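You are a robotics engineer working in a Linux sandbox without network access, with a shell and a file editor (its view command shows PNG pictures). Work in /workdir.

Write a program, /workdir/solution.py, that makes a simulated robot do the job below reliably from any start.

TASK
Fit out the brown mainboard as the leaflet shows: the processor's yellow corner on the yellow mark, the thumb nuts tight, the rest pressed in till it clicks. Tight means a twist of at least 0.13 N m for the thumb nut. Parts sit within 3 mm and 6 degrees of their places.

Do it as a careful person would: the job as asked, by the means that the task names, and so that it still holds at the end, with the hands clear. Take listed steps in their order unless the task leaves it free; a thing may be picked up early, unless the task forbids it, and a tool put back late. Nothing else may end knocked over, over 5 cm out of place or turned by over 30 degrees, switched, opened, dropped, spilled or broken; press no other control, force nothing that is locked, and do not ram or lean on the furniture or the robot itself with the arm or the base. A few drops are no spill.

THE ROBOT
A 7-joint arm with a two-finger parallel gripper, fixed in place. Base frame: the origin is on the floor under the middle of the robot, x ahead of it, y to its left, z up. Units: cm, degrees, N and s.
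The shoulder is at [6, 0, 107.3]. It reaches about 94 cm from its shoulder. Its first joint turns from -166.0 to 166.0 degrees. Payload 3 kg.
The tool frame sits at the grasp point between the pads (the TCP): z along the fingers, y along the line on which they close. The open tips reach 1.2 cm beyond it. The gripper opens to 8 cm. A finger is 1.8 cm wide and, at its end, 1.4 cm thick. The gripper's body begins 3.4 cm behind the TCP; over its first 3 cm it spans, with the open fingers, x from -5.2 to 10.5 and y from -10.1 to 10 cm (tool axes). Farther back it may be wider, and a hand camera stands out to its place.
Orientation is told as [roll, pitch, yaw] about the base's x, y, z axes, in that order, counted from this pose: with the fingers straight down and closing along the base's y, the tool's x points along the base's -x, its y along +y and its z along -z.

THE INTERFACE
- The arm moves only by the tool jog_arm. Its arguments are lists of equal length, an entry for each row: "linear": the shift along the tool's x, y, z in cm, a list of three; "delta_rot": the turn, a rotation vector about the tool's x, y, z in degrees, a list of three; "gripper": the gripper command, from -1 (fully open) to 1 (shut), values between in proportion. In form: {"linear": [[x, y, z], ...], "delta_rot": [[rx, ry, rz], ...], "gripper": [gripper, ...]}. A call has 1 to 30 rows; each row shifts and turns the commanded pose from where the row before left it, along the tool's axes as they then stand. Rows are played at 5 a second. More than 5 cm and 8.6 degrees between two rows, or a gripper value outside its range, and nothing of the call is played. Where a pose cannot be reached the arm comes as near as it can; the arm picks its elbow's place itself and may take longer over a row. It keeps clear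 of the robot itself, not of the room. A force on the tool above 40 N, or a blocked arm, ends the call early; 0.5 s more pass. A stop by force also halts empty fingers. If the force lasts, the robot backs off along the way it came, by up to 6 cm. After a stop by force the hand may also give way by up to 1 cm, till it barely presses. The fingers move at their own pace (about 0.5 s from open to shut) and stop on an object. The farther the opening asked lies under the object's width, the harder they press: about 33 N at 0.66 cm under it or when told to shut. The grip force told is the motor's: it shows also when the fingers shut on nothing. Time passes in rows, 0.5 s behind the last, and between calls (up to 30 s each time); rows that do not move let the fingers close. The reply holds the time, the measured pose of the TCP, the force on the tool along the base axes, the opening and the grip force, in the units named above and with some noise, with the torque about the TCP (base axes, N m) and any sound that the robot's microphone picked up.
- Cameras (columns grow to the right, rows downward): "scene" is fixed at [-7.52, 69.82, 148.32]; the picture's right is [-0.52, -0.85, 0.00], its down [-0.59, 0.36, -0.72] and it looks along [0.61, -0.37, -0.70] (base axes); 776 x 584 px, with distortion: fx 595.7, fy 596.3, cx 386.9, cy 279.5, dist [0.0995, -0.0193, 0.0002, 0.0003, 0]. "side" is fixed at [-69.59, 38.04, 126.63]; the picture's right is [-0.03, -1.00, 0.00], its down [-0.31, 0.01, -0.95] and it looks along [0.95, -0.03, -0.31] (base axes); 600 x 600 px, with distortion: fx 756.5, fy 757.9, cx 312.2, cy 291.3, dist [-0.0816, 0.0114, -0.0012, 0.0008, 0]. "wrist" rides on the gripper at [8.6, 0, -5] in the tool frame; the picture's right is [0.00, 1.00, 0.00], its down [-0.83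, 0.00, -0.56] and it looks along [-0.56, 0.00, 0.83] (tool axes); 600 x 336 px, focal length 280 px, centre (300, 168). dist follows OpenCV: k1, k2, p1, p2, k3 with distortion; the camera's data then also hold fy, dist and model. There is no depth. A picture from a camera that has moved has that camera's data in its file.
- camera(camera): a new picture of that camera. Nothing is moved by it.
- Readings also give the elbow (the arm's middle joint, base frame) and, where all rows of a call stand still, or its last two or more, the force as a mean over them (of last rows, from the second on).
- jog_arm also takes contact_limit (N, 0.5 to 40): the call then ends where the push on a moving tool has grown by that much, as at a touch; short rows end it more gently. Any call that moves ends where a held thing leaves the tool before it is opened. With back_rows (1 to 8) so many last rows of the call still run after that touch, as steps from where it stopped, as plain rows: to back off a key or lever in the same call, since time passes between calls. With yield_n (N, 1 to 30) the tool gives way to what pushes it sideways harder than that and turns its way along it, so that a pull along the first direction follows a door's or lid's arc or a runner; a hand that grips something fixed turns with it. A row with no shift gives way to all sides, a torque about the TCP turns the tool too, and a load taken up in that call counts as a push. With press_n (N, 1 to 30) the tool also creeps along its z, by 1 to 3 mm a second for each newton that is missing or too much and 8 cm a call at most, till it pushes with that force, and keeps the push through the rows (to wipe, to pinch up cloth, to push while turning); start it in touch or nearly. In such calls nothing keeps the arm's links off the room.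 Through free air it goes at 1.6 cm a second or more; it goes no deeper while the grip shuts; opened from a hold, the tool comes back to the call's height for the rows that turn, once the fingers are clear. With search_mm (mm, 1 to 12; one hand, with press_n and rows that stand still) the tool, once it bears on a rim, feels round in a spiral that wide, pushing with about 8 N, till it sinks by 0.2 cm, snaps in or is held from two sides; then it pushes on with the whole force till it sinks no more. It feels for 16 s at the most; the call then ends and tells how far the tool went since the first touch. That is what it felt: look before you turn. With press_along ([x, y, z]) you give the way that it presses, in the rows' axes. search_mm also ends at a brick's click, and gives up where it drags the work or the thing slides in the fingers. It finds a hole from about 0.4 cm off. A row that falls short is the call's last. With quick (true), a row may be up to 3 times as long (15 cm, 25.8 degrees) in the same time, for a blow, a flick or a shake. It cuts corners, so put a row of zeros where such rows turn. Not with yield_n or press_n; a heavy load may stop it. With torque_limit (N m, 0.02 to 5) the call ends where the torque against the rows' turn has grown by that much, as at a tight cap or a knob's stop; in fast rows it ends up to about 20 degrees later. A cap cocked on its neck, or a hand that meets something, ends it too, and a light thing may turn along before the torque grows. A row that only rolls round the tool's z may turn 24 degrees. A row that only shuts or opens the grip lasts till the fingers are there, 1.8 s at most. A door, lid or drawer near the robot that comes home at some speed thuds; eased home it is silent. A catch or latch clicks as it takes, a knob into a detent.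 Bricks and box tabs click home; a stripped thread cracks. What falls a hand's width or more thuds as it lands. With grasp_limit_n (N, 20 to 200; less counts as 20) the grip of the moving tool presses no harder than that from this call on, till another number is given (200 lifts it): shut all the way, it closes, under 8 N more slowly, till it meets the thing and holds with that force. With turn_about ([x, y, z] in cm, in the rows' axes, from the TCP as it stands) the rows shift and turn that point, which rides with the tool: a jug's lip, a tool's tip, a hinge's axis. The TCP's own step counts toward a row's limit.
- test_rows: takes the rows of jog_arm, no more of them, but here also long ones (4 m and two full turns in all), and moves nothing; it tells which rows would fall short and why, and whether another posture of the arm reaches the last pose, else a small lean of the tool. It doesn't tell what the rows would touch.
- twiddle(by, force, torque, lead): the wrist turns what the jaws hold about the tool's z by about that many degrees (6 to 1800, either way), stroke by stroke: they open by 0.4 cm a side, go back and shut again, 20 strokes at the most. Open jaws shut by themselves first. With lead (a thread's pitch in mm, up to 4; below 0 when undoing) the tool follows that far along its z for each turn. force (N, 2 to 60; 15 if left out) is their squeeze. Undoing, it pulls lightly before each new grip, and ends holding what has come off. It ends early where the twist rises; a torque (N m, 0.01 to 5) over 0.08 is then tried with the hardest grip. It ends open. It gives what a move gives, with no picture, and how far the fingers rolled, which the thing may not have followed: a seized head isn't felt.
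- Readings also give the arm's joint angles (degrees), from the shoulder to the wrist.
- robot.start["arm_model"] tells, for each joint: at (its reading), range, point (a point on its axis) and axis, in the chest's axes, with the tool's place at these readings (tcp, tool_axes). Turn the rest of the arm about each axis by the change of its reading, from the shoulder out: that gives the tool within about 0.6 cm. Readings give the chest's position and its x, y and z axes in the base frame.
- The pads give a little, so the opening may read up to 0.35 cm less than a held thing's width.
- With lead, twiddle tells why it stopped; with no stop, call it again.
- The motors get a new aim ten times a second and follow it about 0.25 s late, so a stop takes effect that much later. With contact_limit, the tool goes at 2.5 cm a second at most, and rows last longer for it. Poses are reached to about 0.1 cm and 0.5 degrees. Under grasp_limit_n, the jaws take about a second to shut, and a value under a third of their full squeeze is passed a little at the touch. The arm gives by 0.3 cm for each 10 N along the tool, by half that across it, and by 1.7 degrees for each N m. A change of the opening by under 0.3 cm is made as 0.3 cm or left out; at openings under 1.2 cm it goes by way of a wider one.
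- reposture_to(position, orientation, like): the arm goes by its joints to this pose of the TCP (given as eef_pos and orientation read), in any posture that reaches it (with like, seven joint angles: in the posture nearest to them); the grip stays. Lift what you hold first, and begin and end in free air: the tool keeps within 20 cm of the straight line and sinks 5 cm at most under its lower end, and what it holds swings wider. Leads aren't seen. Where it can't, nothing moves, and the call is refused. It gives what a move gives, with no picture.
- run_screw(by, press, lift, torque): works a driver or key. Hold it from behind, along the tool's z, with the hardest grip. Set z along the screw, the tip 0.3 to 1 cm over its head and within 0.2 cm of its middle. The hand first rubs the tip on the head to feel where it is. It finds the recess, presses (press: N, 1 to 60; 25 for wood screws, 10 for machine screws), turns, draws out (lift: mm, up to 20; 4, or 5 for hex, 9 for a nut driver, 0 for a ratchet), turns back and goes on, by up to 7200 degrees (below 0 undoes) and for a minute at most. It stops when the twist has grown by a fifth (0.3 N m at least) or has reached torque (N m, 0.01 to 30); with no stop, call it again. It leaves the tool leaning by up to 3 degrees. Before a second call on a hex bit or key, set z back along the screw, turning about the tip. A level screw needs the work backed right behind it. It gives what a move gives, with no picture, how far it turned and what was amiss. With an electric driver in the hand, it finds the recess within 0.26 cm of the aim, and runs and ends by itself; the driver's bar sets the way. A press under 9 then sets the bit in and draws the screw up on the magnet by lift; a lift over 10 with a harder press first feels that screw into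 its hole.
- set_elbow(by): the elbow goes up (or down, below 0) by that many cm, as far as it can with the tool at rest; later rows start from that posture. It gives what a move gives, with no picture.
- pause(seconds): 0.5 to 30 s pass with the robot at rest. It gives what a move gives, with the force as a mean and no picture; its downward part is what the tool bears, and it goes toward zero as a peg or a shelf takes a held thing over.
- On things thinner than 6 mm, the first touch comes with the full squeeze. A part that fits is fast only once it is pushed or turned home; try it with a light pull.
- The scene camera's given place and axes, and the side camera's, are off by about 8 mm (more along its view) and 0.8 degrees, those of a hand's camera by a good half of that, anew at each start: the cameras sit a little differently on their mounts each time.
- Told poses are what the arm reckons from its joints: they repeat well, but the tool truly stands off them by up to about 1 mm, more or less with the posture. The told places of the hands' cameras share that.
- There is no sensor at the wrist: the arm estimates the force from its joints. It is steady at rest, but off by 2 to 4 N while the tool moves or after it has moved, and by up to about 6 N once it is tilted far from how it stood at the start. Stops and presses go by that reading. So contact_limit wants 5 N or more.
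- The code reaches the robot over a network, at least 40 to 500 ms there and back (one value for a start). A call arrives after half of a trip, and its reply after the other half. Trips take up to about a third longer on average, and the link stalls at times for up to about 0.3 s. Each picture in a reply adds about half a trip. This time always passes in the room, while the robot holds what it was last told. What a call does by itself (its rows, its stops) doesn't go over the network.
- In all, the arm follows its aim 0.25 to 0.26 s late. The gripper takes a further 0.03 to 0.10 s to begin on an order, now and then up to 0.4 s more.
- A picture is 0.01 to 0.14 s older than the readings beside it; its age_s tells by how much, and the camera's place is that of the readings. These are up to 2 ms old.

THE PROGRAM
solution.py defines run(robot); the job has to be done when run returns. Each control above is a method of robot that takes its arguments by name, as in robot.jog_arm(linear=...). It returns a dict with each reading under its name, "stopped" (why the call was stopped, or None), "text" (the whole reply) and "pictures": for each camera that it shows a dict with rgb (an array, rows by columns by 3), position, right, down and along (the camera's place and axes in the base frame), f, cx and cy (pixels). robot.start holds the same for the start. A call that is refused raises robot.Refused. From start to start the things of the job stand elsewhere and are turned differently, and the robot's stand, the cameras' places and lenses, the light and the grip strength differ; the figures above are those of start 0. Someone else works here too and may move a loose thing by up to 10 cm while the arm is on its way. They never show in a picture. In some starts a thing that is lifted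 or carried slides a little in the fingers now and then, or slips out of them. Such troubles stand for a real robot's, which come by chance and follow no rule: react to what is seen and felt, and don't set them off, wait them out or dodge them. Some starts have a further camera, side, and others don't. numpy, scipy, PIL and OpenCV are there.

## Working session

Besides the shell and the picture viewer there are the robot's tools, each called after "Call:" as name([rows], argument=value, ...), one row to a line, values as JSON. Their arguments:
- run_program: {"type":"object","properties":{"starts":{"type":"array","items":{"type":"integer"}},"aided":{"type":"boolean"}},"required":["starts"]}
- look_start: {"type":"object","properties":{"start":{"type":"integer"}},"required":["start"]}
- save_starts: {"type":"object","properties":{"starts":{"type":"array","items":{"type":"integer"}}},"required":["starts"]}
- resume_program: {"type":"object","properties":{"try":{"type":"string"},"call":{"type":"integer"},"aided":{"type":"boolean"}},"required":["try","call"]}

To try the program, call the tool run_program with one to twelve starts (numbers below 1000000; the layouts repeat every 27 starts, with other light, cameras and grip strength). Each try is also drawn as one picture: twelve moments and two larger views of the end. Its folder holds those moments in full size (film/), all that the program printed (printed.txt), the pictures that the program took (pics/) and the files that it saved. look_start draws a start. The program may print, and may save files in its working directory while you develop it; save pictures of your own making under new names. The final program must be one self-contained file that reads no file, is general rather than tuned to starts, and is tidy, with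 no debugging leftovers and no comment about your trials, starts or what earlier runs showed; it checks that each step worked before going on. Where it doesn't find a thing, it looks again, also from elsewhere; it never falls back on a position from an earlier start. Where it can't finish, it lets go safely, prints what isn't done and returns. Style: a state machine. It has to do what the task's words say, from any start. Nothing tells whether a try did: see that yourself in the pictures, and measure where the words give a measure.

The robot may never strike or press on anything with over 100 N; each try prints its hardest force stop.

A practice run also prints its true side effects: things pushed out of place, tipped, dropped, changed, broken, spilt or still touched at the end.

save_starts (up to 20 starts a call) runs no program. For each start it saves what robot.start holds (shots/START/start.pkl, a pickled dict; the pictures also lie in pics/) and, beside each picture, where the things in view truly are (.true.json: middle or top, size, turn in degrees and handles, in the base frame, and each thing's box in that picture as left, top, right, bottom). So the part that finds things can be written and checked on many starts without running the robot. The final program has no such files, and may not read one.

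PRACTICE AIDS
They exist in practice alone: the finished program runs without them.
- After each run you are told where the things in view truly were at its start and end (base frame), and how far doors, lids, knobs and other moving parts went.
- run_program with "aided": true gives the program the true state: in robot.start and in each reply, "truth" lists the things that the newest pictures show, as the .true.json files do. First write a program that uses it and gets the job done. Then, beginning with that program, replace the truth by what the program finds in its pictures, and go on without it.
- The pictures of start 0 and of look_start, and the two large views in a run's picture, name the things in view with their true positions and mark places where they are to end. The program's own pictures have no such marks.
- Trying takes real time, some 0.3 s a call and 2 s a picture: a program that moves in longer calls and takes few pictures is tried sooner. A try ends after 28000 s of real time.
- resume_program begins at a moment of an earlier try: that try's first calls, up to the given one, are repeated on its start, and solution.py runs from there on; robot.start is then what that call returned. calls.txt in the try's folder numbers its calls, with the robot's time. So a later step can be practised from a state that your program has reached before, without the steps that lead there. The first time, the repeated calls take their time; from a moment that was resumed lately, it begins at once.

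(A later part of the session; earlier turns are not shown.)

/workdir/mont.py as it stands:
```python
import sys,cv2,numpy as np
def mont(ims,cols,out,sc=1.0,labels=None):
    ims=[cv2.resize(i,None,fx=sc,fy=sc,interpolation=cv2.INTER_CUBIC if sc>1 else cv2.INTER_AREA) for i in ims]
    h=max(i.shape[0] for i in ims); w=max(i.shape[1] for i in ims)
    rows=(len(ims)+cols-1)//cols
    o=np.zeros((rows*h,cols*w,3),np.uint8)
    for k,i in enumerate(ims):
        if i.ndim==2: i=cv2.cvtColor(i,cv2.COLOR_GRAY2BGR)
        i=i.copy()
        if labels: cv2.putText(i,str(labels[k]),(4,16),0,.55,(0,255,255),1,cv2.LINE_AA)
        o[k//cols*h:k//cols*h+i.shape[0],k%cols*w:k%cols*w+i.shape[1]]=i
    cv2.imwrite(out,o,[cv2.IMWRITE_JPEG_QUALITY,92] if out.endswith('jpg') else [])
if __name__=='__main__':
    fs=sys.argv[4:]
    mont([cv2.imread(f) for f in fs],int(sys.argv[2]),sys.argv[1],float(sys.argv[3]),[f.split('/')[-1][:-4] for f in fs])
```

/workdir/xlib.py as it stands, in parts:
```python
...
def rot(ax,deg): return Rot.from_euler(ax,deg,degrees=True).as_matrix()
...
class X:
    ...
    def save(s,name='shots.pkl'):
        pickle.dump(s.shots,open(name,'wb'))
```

```bash
cd /workdir; grep skip runs/006_start5/printed.txt
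```

```text
skip gpu 81.42068585899273 -5.670337222824238
skip net 81.40658635375428 12.000000000000014
skip nar 77.9844736267482 25.457831429204735
```

```bash
cd /workdir; python3 - <<'E'
import pickle,numpy as np,cv2
from xlib import *
from mont import mont
S=pickle.load(open('runs/006_start5/shots.pkl','rb'))
for i,w in enumerate(S):
    p,R=w['eef']
    if i%4==0: print(i,w['tag'],(R.T@(w['position']-p)).round(2),(R.T@w['along']).round(3),(R.T@w['right']).round(3),w['age_s'])
for k,(a,b) in enumerate([(15,27),(27,39),(39,51)]):
    mont([w['rgb'][:,:,::-1] for w in S[a:b]],3,f'view/{"abc"[k]}.jpg',1.1,list(range(a,b)))
print(len(S))
E
```

```text
0 board [ 8.64 -0.04 -5.02] [-0.562 -0.001  0.827] [0.    1.    0.001] 0.033
4 board [ 8.66 -0.04 -5.03] [-0.563  0.     0.827] [0. 1. 0.] 0.041
8 board [ 8.6  -0.02 -5.06] [-0.563  0.     0.826] [0.001 1.    0.   ] 0.036
12 board [ 8.67 -0.   -5.03] [-0.563  0.     0.827] [0.001 1.    0.   ] 0.026
16 cpu [ 8.65 -0.05 -5.02] [-0.564 -0.001  0.826] [0.    1.    0.001] 0.015
20 cool [ 8.57  0.02 -5.01] [-0.562 -0.     0.827] [0. 1. 0.] 0.04
24 mem [ 8.65 -0.   -5.05] [-0.563  0.001  0.827] [ 0.001  1.    -0.   ] 0.027
28 board [ 8.6  -0.07 -5.04] [-0.563  0.001  0.826] [ 0.001  1.    -0.001] 0.02
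32 gpu [ 8.64 -0.03 -5.03] [-0.563 -0.     0.826] [-0.  1.  0.] 0.031
36 coin [ 8.64 -0.06 -5.04] [-0.563  0.001  0.827] [ 0.001  1.    -0.001] 0.025
40 drv [ 8.66 -0.04 -5.07] [-0.563 -0.001  0.827] [-0.001  1.     0.   ] 0.018
44 grip [ 8.59 -0.07 -5.01] [-0.561 -0.     0.828] [0.001 1.    0.001] 0.032
48 grip [ 8.63 -0.01 -5.05] [-0.562 -0.     0.827] [0.001 1.    0.001] 0.023
49
```

View /workdir/view/a.jpg

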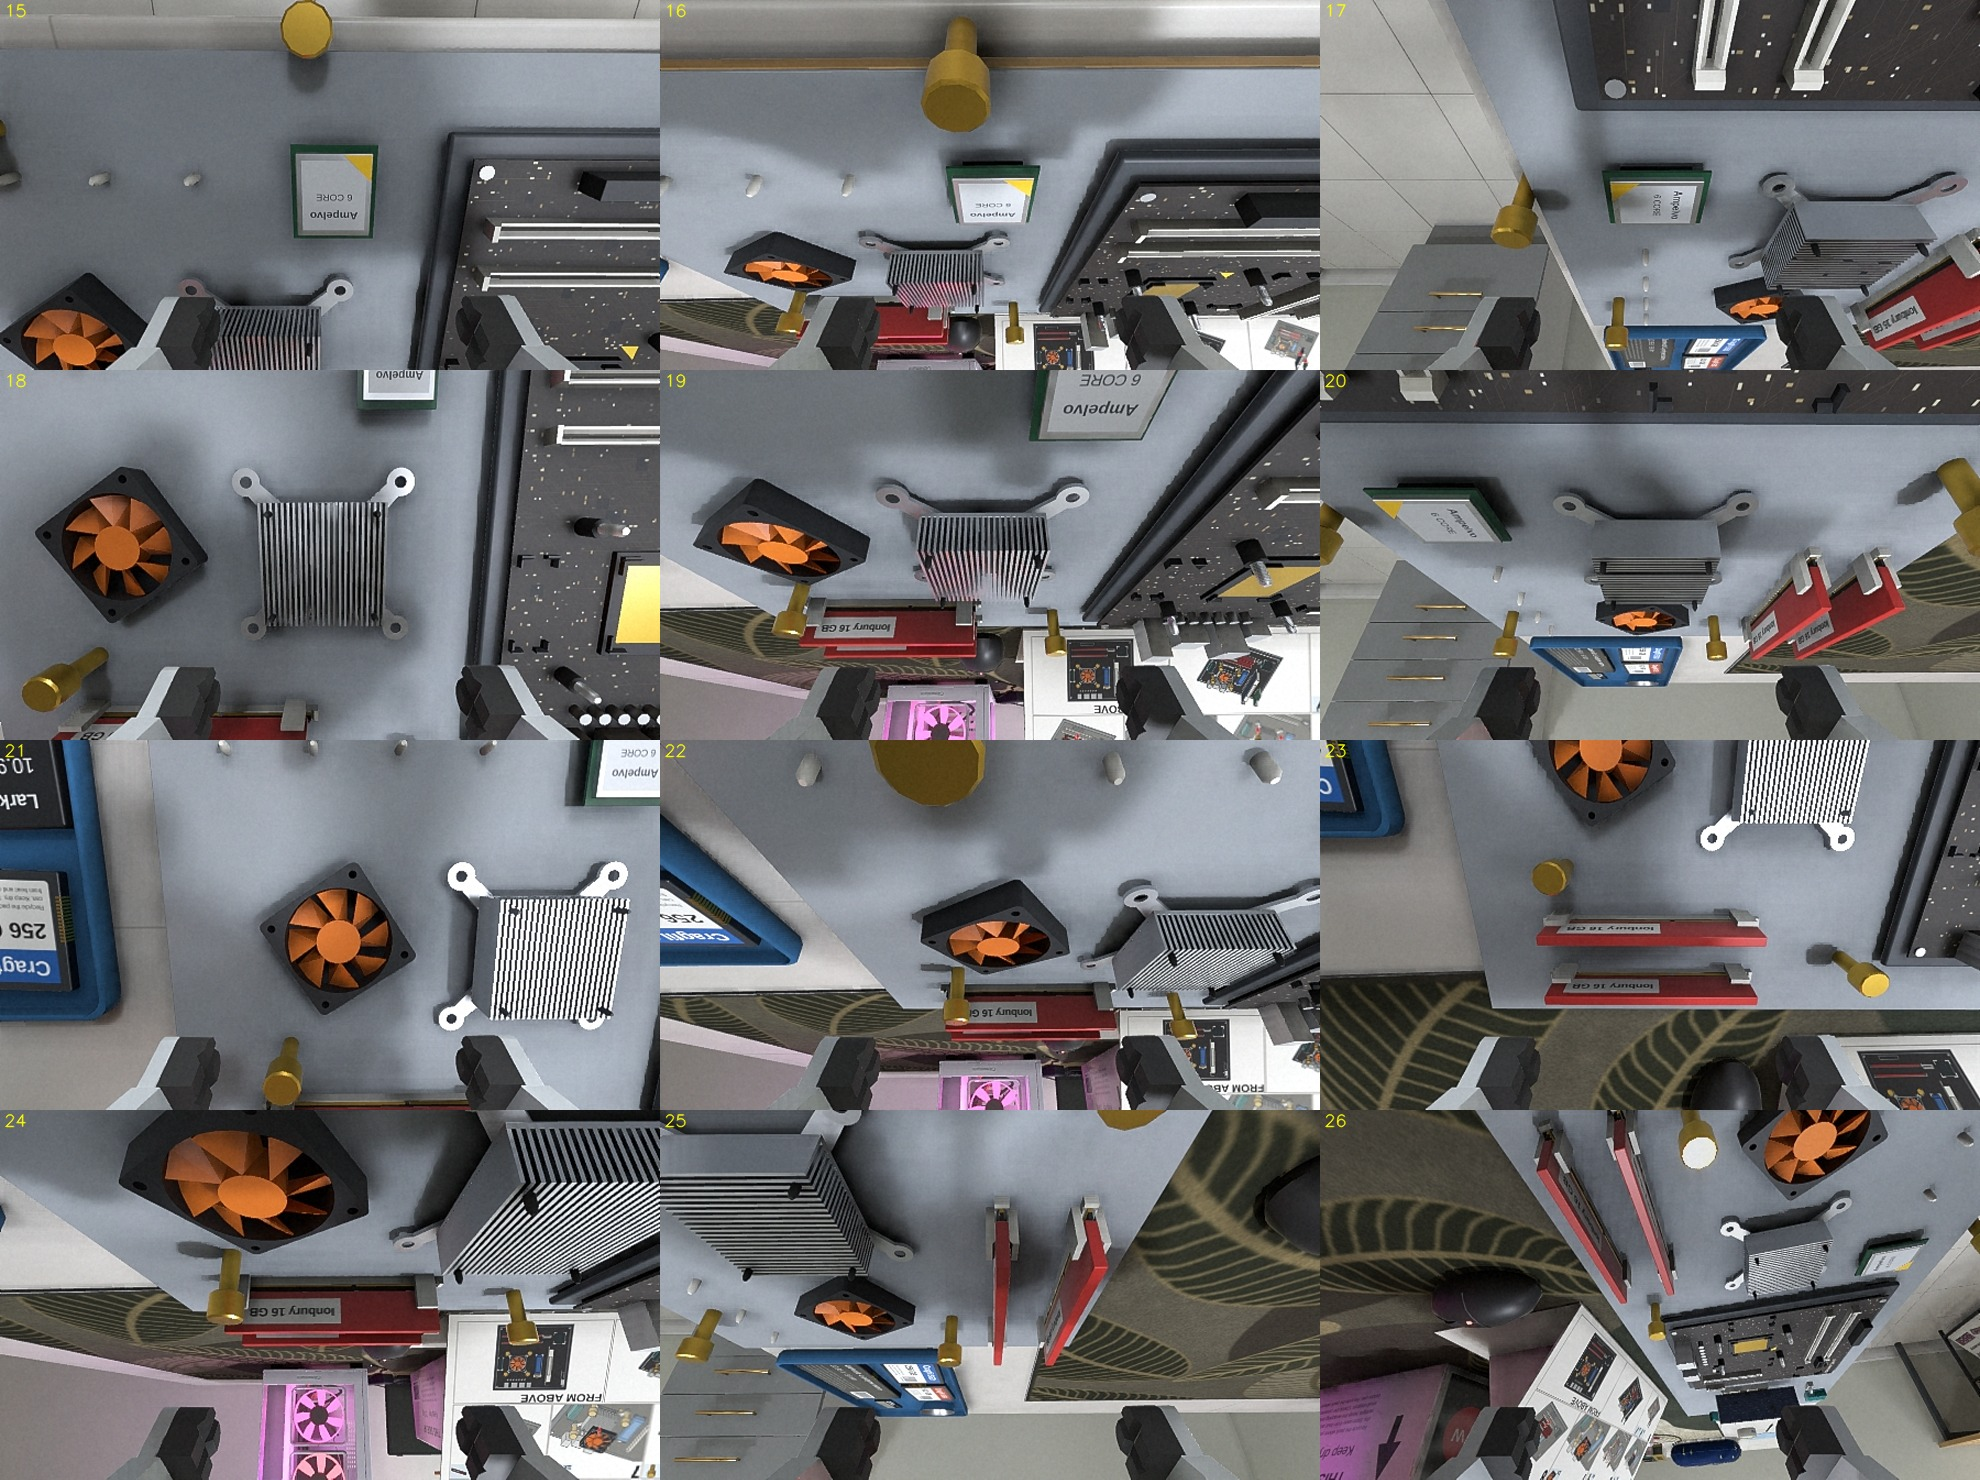

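View /workdir/view/b.jpg

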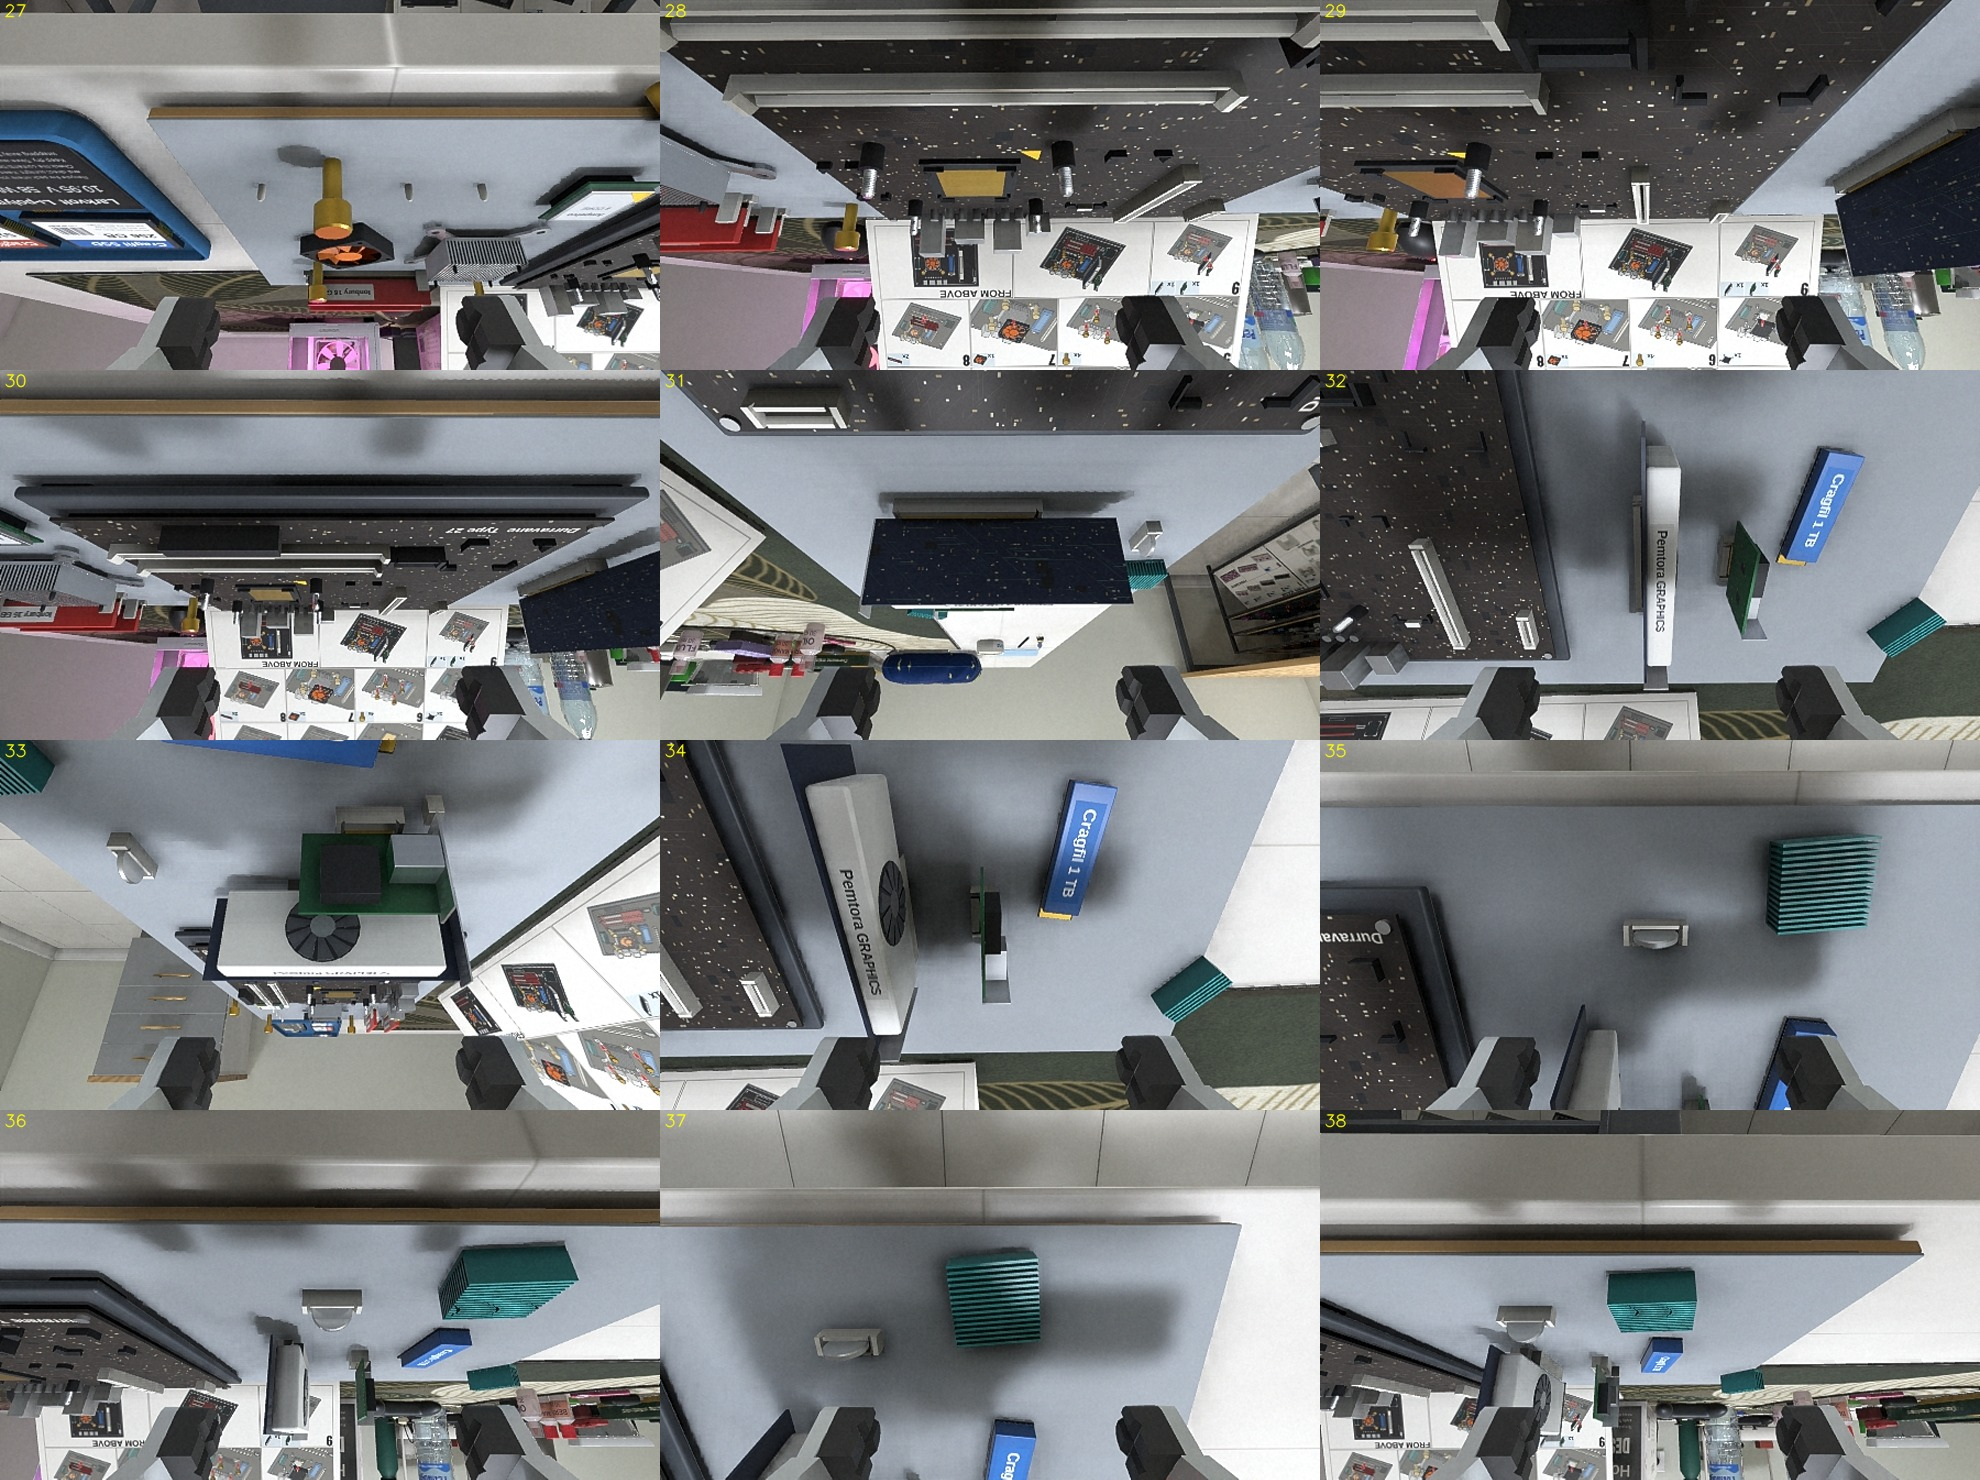

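View /workdir/view/c.jpg

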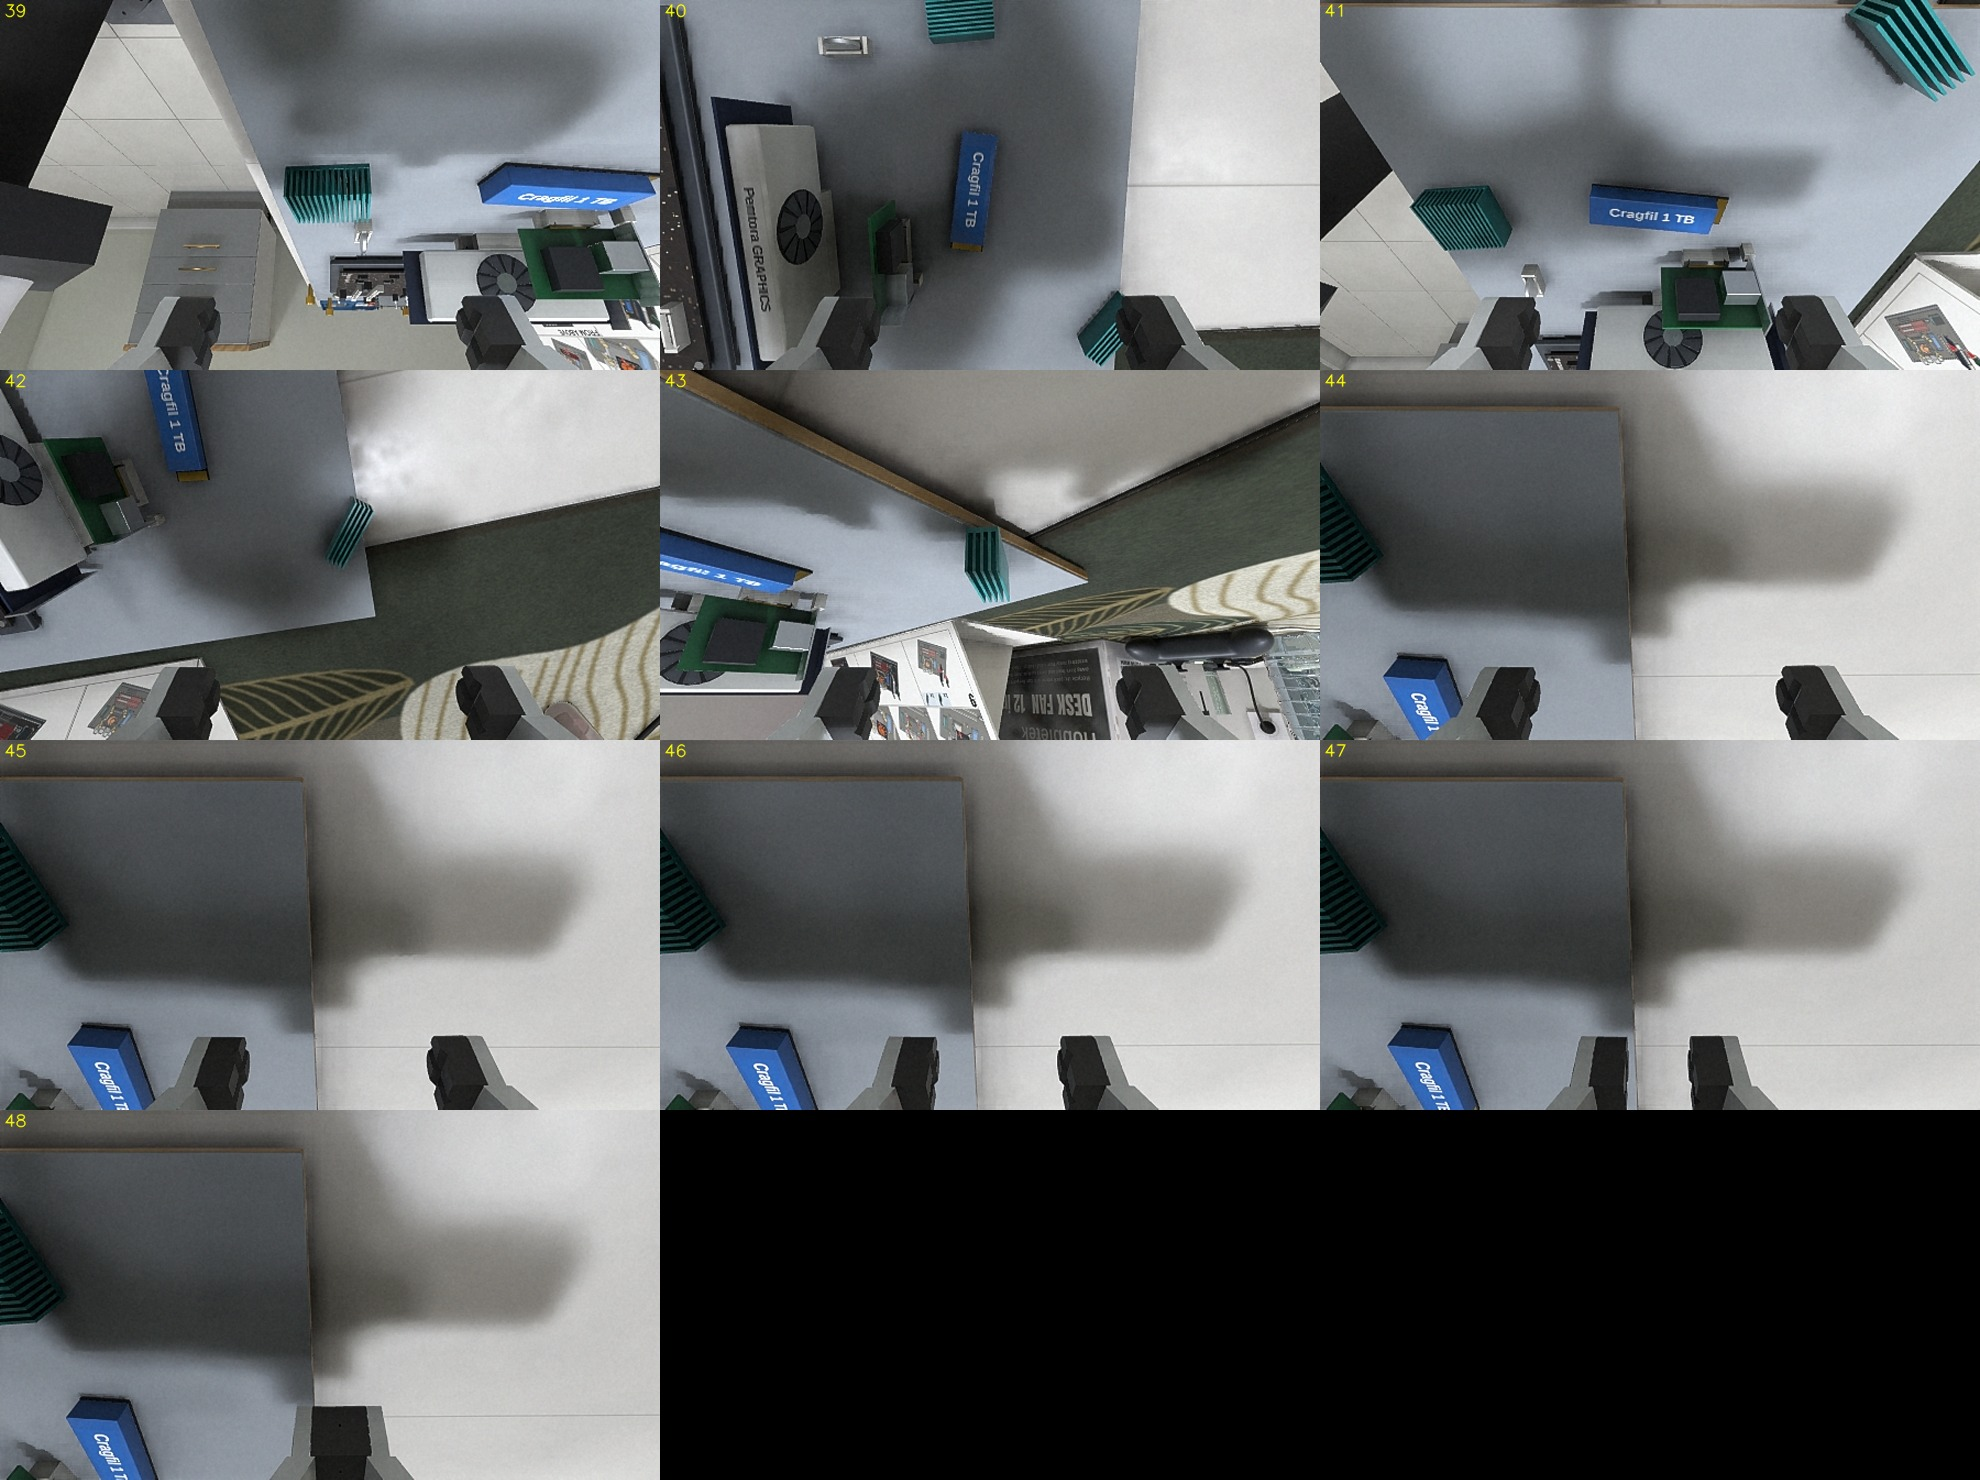

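```bash
cd /workdir; cat > ba.py <<'E'
import pickle,numpy as np,cv2,sys
from xlib import *
from scipy.optimize import least_squares
from scipy.sparse import lil_matrix
S=pickle.load(open('runs/006_start5/shots.pkl','rb'))
B=np.array([50.55,38.55,0]); M=rot('z',-45)
def cam(w):
    C=np.array([w['right'],w['down'],w['along']]).T
    U,_,V=np.linalg.svd(C); C=U@V
    return M.T@(w['position']-B), M.T@C
def proj(c,P):
    q=(P-c[0])@c[1]; return q[...,:2]/q[...,2:]*280.3+[299.5,167.5]
def back(c,uv,z):
    d=np.c_[(uv-[299.5,167.5])/280.3,np.ones(len(uv))]@c[1].T
    return c[0]+d*((z-c[0][2])/d[:,2:])
def ortho(w,c,z,box,s):
    u,v=np.meshgrid(np.arange(box[0],box[1],s),np.arange(box[3],box[2],-s))
    uv=proj(c,np.dstack([u,v,np.full_like(u,z)])).astype(np.float32)
    return cv2.remap(w['rgb'],uv[...,0],uv[...,1],cv2.INTER_CUBIC)
if __name__=='__main__':
  idx=list(range(15))
  sift=cv2.SIFT_create(contrastThreshold=.02)
  F=[]
  for i in idx:
    c=cam(S[i]); o=ortho(S[i],c,75,(-14,14,-13,13),.04)
    k,d=sift.detectAndCompute(cv2.cvtColor(o,cv2.COLOR_RGB2GRAY),None)
    P=np.array([[-14+x.pt[0]*.04,13-x.pt[1]*.04,75] for x in k]); uv=proj(c,P)
    ok=(uv[:,1]<262)&(uv[:,1]>4)&(uv[:,0]>4)&(uv[:,0]<595)
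    F.append((P[ok],uv[ok],d[ok]))
  par={}
  def find(a):
    while par.setdefault(a,a)!=a: a=par[a]
    return a
  for i in idx:
    for j in idx[:i]:
      m=[a for a,b in cv2.BFMatcher().knnMatch(F[i][2],F[j][2],k=2) if a.distance<.75*b.distance and np.linalg.norm(F[i][0][a.queryIdx]-F[j][0][a.trainIdx])<2]
      if len(m)<15: continue
      H,inl=cv2.findHomography(np.array([F[i][0][a.queryIdx][:2] for a in m]),np.array([F[j][0][a.trainIdx][:2] for a in m]),cv2.RANSAC,.05)
      for a,o in zip(m,inl[:,0]):
        if o: par[find((i,a.queryIdx))]=find((j,a.trainIdx))
  T={}
  for a in list(par): T.setdefault(find(a),[]).append(a)
  T=[t for t in T.values() if len(t)>=3 and len({a for a,b in t})==len(t)]
  print(len(T))
  ci=np.array([a for t in T for a,b in t]); pi=np.array([k for k,t in enumerate(T) for a in t]); uv=np.array([F[a][1][b] for t in T for a,b in t])
  C0=[cam(S[i]) for i in idx]
  def res(x,cams,free):
    P=np.zeros((len(ci),3))
    cs=[]
    for i in idx:
        p,C=cams[i]; p=p+C@x[:3]; C=C@Rot.from_rotvec(x[3:6]).as_matrix()
        if free: p=p+x[7+6*i:10+6*i]; C=Rot.from_rotvec(x[10+6*i:13+6*i]).as_matrix()@C
        cs.append((p,C)); P[ci==i]=back((p,C),uv[ci==i],x[6])
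    m=np.array([np.bincount(pi,P[:,k]) for k in(0,1)]).T/np.bincount(pi)[:,None]
    r=((P[:,:2]-m[pi])/.015).ravel()
    if free: r=np.r_[r,(x[7:].reshape(-1,6)/[.04,.04,.04,.001,.001,.001]).ravel()]
    return r
  np.set_printoptions(suppress=True,precision=3,linewidth=150)
  Tc=np.array([[0,1,0],[-.8268,0,-.5626],[-.5626,0,.8268]]).T
  C1=[(M.T@(S[i]['eef'][0]+S[i]['eef'][1]@[8.62,-.03,-5.035]-B),C0[i][1]) for i in idx]
  for cams in (C1,C0):
    r=least_squares(res,np.r_[np.zeros(6),75],args=(cams,False),loss='soft_l1'); print(r.x[:3],np.degrees(r.x[3:6]),r.x[6],'rms mm',np.median(np.abs(r.fun))*1.48*.15)
  r=least_squares(res,np.r_[r.x,np.zeros(90)],args=(C0,True),loss='soft_l1',x_scale='jac'); print(r.x[:3],np.degrees(r.x[3:6]),r.x[6],'rms mm',np.median(np.abs(r.fun))*1.48*.15)
  print(np.c_[r.x[7:].reshape(-1,6)*[1,1,1,57.3,57.3,57.3],[a[0]-b[0] for a,b in zip(C1,C0)]])
  np.save('ba5.npy',r.x)
E
python3 ba.py
```

```text
369
[-0.282 -0.587  0.307] [-0.04   0.218  0.16 ] 74.4518777322485 rms mm 0.11777403737543173
[-0.308 -0.764  0.768] [-0.049  0.203  0.26 ] 73.95809129529255 rms mm 0.1435036619048196
[-0.312  0.072 -1.497] [-0.066  0.226  0.158] 76.41795820659887 rms mm 0.07526946980700391
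[[ 0.008  0.011 -0.005  0.016  0.027  0.028 -0.007  0.02   0.006]
 [ 0.016 -0.031  0.008 -0.003 -0.008 -0.023  0.007 -0.006  0.003]
 [-0.002 -0.01   0.02  -0.036 -0.024 -0.016  0.023  0.025 -0.002]
 [-0.023  0.063 -0.007 -0.05   0.025 -0.001 -0.041  0.054 -0.012]
 [-0.008  0.013 -0.03  -0.003 -0.021  0.028 -0.005  0.036 -0.007]
 [ 0.027  0.014 -0.001 -0.02   0.021  0.01  -0.038 -0.023 -0.012]
 [-0.004 -0.007 -0.007 -0.015  0.024  0.021 -0.065 -0.009 -0.014]
 [-0.019 -0.014 -0.002  0.     0.011 -0.02  -0.064 -0.016 -0.034]
 [-0.018  0.015 -0.006  0.016  0.018  0.008 -0.022 -0.009 -0.024]
 [ 0.008 -0.022 -0.024  0.008  0.012  0.012 -0.05  -0.019 -0.024]
 [ 0.039  0.002  0.014 -0.009  0.02   0.01  -0.019  0.036 -0.01 ]
 [-0.001 -0.006  0.019  0.007  0.047 -0.009 -0.048  0.05   0.013]
 [-0.008 -0.009  0.01   0.013  0.037 -0.035 -0.047  0.036 -0.004]
 [-0.007  0.014  0.015 -0.008  0.068 -0.016 -0.025  0.05  -0.009]
 [ 0.002 -0.011 -0.008  0.009  0.011  0.001 -0.025  0.045  0.01 ]]
```

```bash
cd /workdir; python3 - <<'E'
s=open('ba.py').read()
s=s.replace("  idx=list(range(15))\n","  sel=list(range(15))+[15,16,17,18,19,20,28,29,30,31,32,34,35]; S=[S[i] for i in sel]; idx=list(range(len(S)))\n")
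s=s.replace("np.zeros(90)","np.zeros(6*len(S))").replace("<.75*b","<.8*b").replace("len(m)<15","len(m)<12")
s=s.replace("for a,o in zip(m,inl[:,0]):","if H is None or inl.sum()<10: continue\n      for a,o in zip(m,inl[:,0]):")
s=s.replace("  C0=[cam","  print(np.bincount(ci,minlength=len(S)))\n  C0=[cam")
s=s.replace("r=((P[:,:2]-m[pi])/.015).ravel()","r=np.zeros((len(ci),2))\n    for i in idx: r[ci==i]=proj(cs[i],np.c_[m,np.full(len(m),x[6])][pi[ci==i]])-uv[ci==i]\n    r=r.ravel()/.2")
s=s.replace("*1.48*.15","*1.48*.2").replace("rms mm","rms px")
open('ba.py','w').write(s)
E
python3 ba.py | cut -c1-100
```

```text
518
[139  76  75 186 194 217 195  98  92 194 192 158  61  62 112   0   0   0
   0   0   0  49  49  49   0  73  16  42]
[-0.287 -0.412 -0.156] [-0.026  0.235  0.191] 74.96101637442925 rms px 0.24421637751103617
[-0.318 -0.414 -0.186] [-0.048  0.231  0.254] 74.98447562369691 rms px 0.21966870484708864
[-0.305 -0.441 -0.149] [-0.05   0.21   0.256] 74.93552148025476 rms px 0.12047148397640949
[[-0.019  0.006  0.001  0.011  0.001  0.029 -0.007  0.02   0.006]
 [ 0.015 -0.011  0.012  0.009 -0.001 -0.02   0.007 -0.006  0.003]
 [ 0.026 -0.013  0.004  0.009 -0.004 -0.016  0.023  0.025 -0.002]
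 [-0.011  0.037 -0.006 -0.043  0.029  0.009 -0.041  0.054 -0.012]
 [-0.014  0.001  0.003  0.003 -0.031  0.017 -0.005  0.036 -0.007]
 [ 0.006 -0.002  0.002 -0.03   0.018  0.003 -0.038 -0.023 -0.012]
 [-0.006  0.011 -0.002 -0.03   0.024  0.013 -0.065 -0.009 -0.014]
 [ 0.006 -0.004 -0.005 -0.046  0.018 -0.023 -0.064 -0.016 -0.034]
 [-0.002 -0.016  0.001 -0.019  0.026  0.011 -0.022 -0.009 -0.024]
 [-0.001 -0.026  0.006  0.006 -0.004  0.005 -0.05  -0.019 -0.024]
 [ 0.006 -0.009  0.016  0.013  0.042 -0.002 -0.019  0.036 -0.01 ]
 [-0.007  0.009  0.016  0.012  0.077 -0.008 -0.048  0.05   0.013]
 [ 0.016 -0.011  0.007  0.024  0.055 -0.025 -0.047  0.036 -0.004]
 [-0.004  0.006  0.025 -0.051  0.044  0.004 -0.025  0.05  -0.009]
 [ 0.007 -0.01   0.018  0.016  0.034  0.006 -0.025  0.045  0.01 ]
 [-0.     0.    -0.     0.    -0.    -0.    -0.034  0.019  0.008]
 [-0.     0.     0.     0.     0.    -0.    -0.015  0.026  0.022]
 [-0.    -0.     0.    -0.    -0.    -0.    -0.034 -0.042 -0.022]
 [ 0.    -0.    -0.     0.    -0.    -0.    -0.016  0.007  0.016]
 [-0.     0.     0.    -0.     0.     0.    -0.019  0.018 -0.029]
 [-0.    -0.    -0.     0.    -0.    -0.    -0.051 -0.054 -0.001]
 [ 0.    -0.013 -0.005 -0.046  0.018 -0.01  -0.043 -0.007 -0.016]
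 [ 0.008 -0.011 -0.027 -0.018  0.017  0.009  0.012  0.    -0.026]
 [-0.019  0.047  0.001 -0.182  0.008  0.067 -0.015 -0.009  0.021]
 [-0.     0.    -0.     0.    -0.    -0.    -0.058  0.036  0.008]
 [ 0.009  0.003 -0.016  0.005  0.027  0.024  0.004  0.025  0.006]
 [ 0.     0.02  -0.047  0.004  0.003 -0.012  0.008  0.007 -0.012]
 [-0.016  0.006 -0.019 -0.007  0.011 -0.004  0.009  0.025 -0.002]]
```

```bash
cd /workdir; cat > meas.py <<'E'
from ba import *
from mont import mont
xb=np.load('ba5.npy')
def ccam(w,x=xb):
    p,C=cam(w); return p+C@np.array([-.31,-.42,-.17]), C@Rot.from_rotvec(np.radians([-.048,.228,.254])).as_matrix()
CS=[ccam(w) for w in S]
def plane(ids,ax,val,box,s,grid=1,gain=1.,gamma=1.,mode='med'):
    a,b=np.meshgrid(np.arange(box[0],box[1],s),np.arange(box[3],box[2],-s))
    f=np.full_like(a,val)
    P=np.dstack({2:[a,b,f],1:[a,f,b],0:[f,a,b]}[ax])
    st=[]
    for i in ids:
        uv=proj(CS[i],P).astype(np.float32)
        o=cv2.remap(S[i]['rgb'],uv[...,0],uv[...,1],cv2.INTER_CUBIC).astype(np.float32)
        bad=(uv[...,0]<0)|(uv[...,0]>599)|(uv[...,1]<0)|(uv[...,1]>335)|((uv[...,1]>265)&(np.abs(np.abs(uv[...,0]-300)-165)<75))|(((P-CS[i][0])@CS[i][1])[...,2]<1)
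        o[bad]=np.nan; st.append(o)
    import warnings; warnings.simplefilter('ignore')
    o=np.nan_to_num(np.nanmedian(st,0) if mode=='med' else np.nanmean(st,0))
    o=np.clip(255*(np.clip(o,0,255)*gain/255)**gamma,0,255).astype(np.uint8)[:,:,::-1].copy()
    g=o.copy()
    for t in np.arange(np.ceil(box[0]/grid)*grid,box[1],grid):
        x=int(round((t-box[0])/s)); cv2.line(g,(x,0),(x,9999),(0,255,255),1); cv2.putText(o,f'{t:g}',(x+2,o.shape[0]-4),0,.4,(0,0,255),1)
    for t in np.arange(np.ceil(box[2]/grid)*grid,box[3],grid):
        y=int(round((box[3]-t)/s)); cv2.line(g,(0,y),(9999,y),(0,255,255),1); cv2.putText(o,f'{t:g}',(2,y-2),0,.4,(0,0,255),1)
    return cv2.addWeighted(o,.75,g,.25,0)
E
python3 - <<'E'
from meas import *
cv2.imwrite('view/a.jpg',plane(range(15),2,74.96,(-14,14,-13,13),.018,gamma=.5))
E
```

```text
(no output)
```

View /workdir/view/a.jpg

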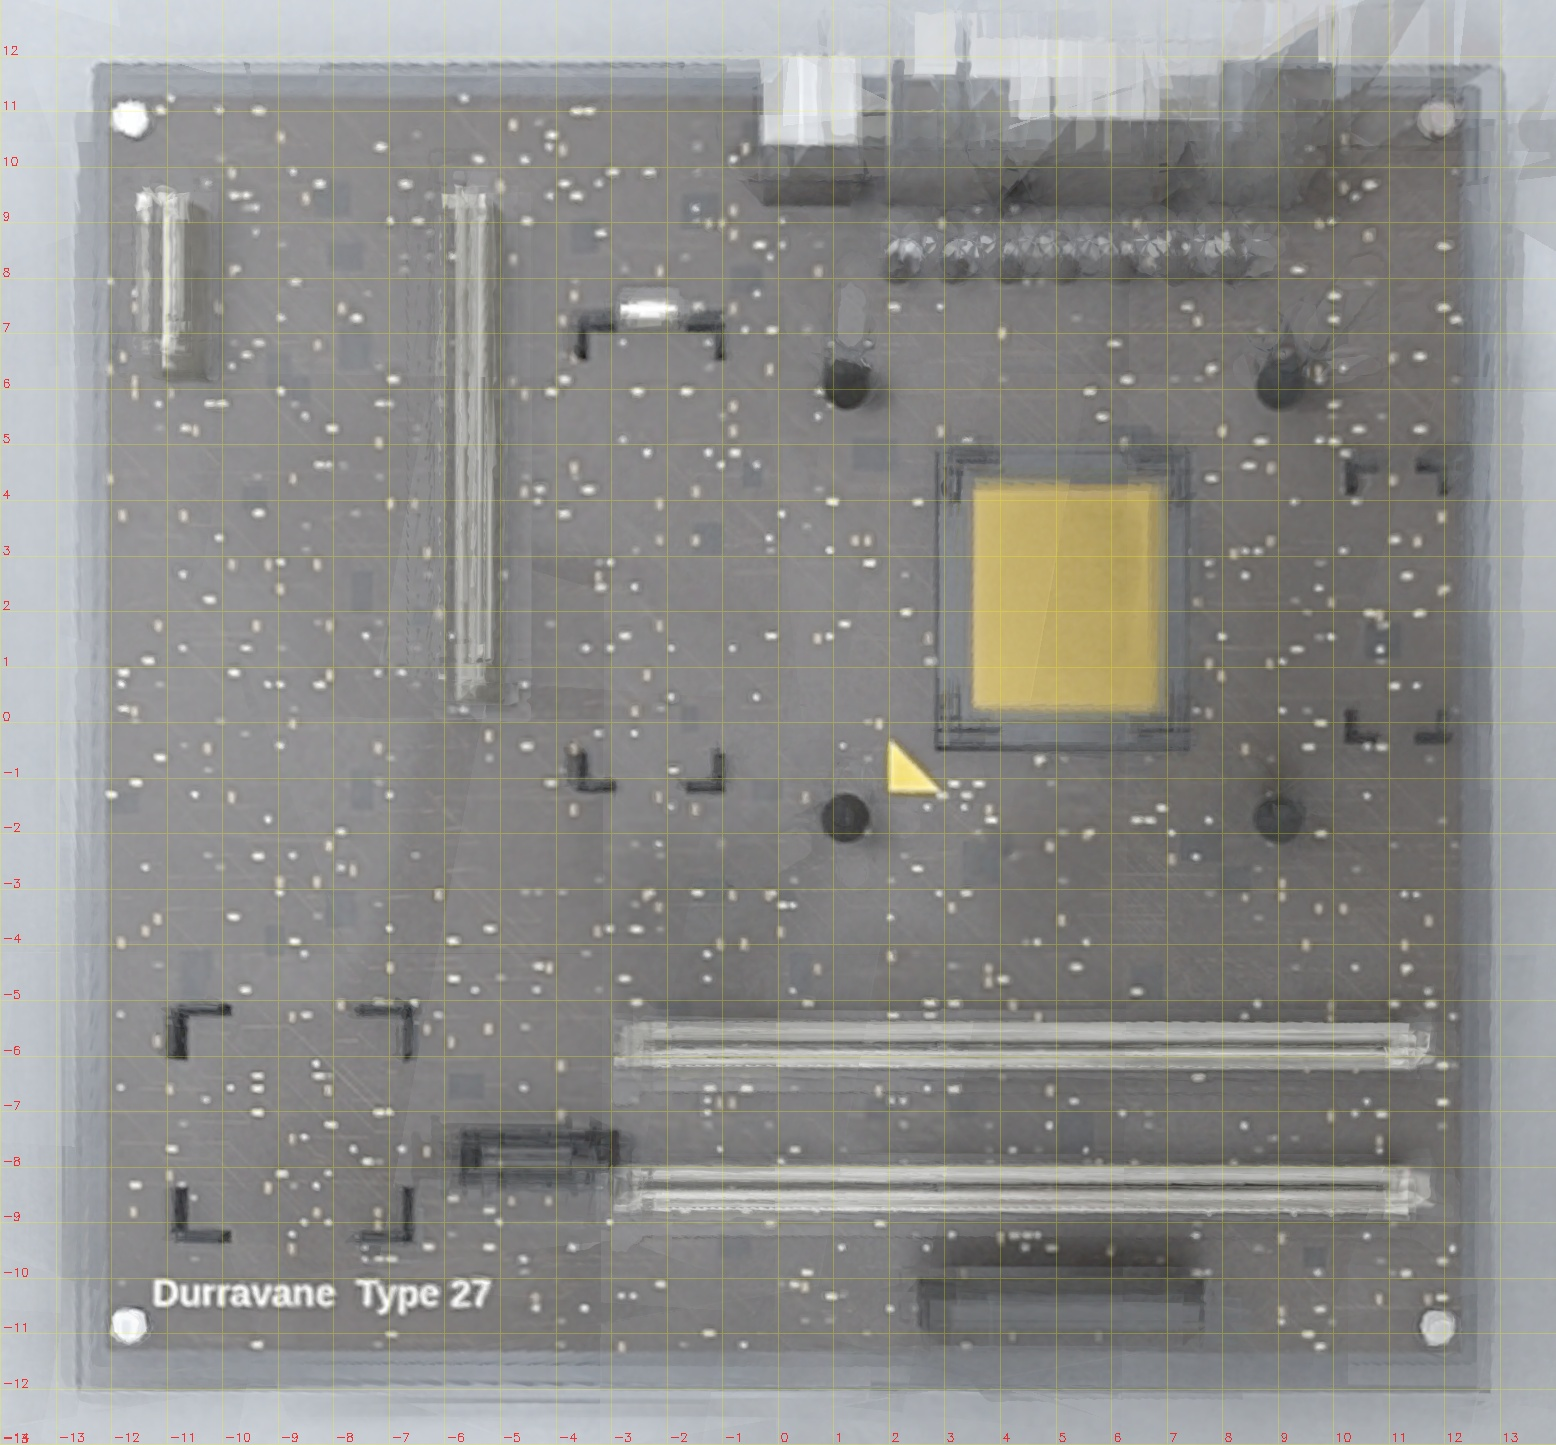

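```bash
cd /workdir; cat >> meas.py <<'E'
def crop(i,P,r,size=480,gamma=.7):
    c=CS[i]; uv=proj(c,np.array(P,float)); d=np.linalg.norm(c[0]-P)
    # virtual camera looking at P, upright
    a=(P-c[0])/d; rt=np.cross(a,[0,0,1.]); rt/=np.linalg.norm(rt); dn=np.cross(a,rt)
    x,y=np.meshgrid(np.linspace(-r,r,size),np.linspace(-r*.75,r*.75,size*3//4))
    uv=proj(c,P+x[...,None]*rt+y[...,None]*dn).astype(np.float32)
    o=cv2.remap(S[i]['rgb'],uv[...,0],uv[...,1],cv2.INTER_CUBIC)
    return (255*(o/255.)**gamma).astype(np.uint8)[:,:,::-1].copy()
def seen(P,n=6,ids=None):
    P=np.array(P,float); o=[]
    for i in ids or range(len(S)):
        q=(P-CS[i][0])@CS[i][1]; uv=proj(CS[i],P)
        if q[2]>2 and 25<uv[0]<575 and 15<uv[1]<260: o.append((q[2],i))
    return [i for _,i in sorted(o)[:n]]
E
python3 - <<'E'
from meas import *
ims=[];lab=[]
for P,r in (((-2.6,-6,75.6),2),((-4.3,-7.8,75.5),2.2),((-10.9,7.8,75.6),2.5),((5.1,2.2,75.4),5.5),((-2.3,7.2,75.2),2)):
    for i in seen(P,4): ims.append(crop(i,np.array(P),r,gamma=.55)); lab.append(f'{i} {P}')
mont(ims,4,'view/a.jpg',1,lab)
E
```

```text
(no output)
```

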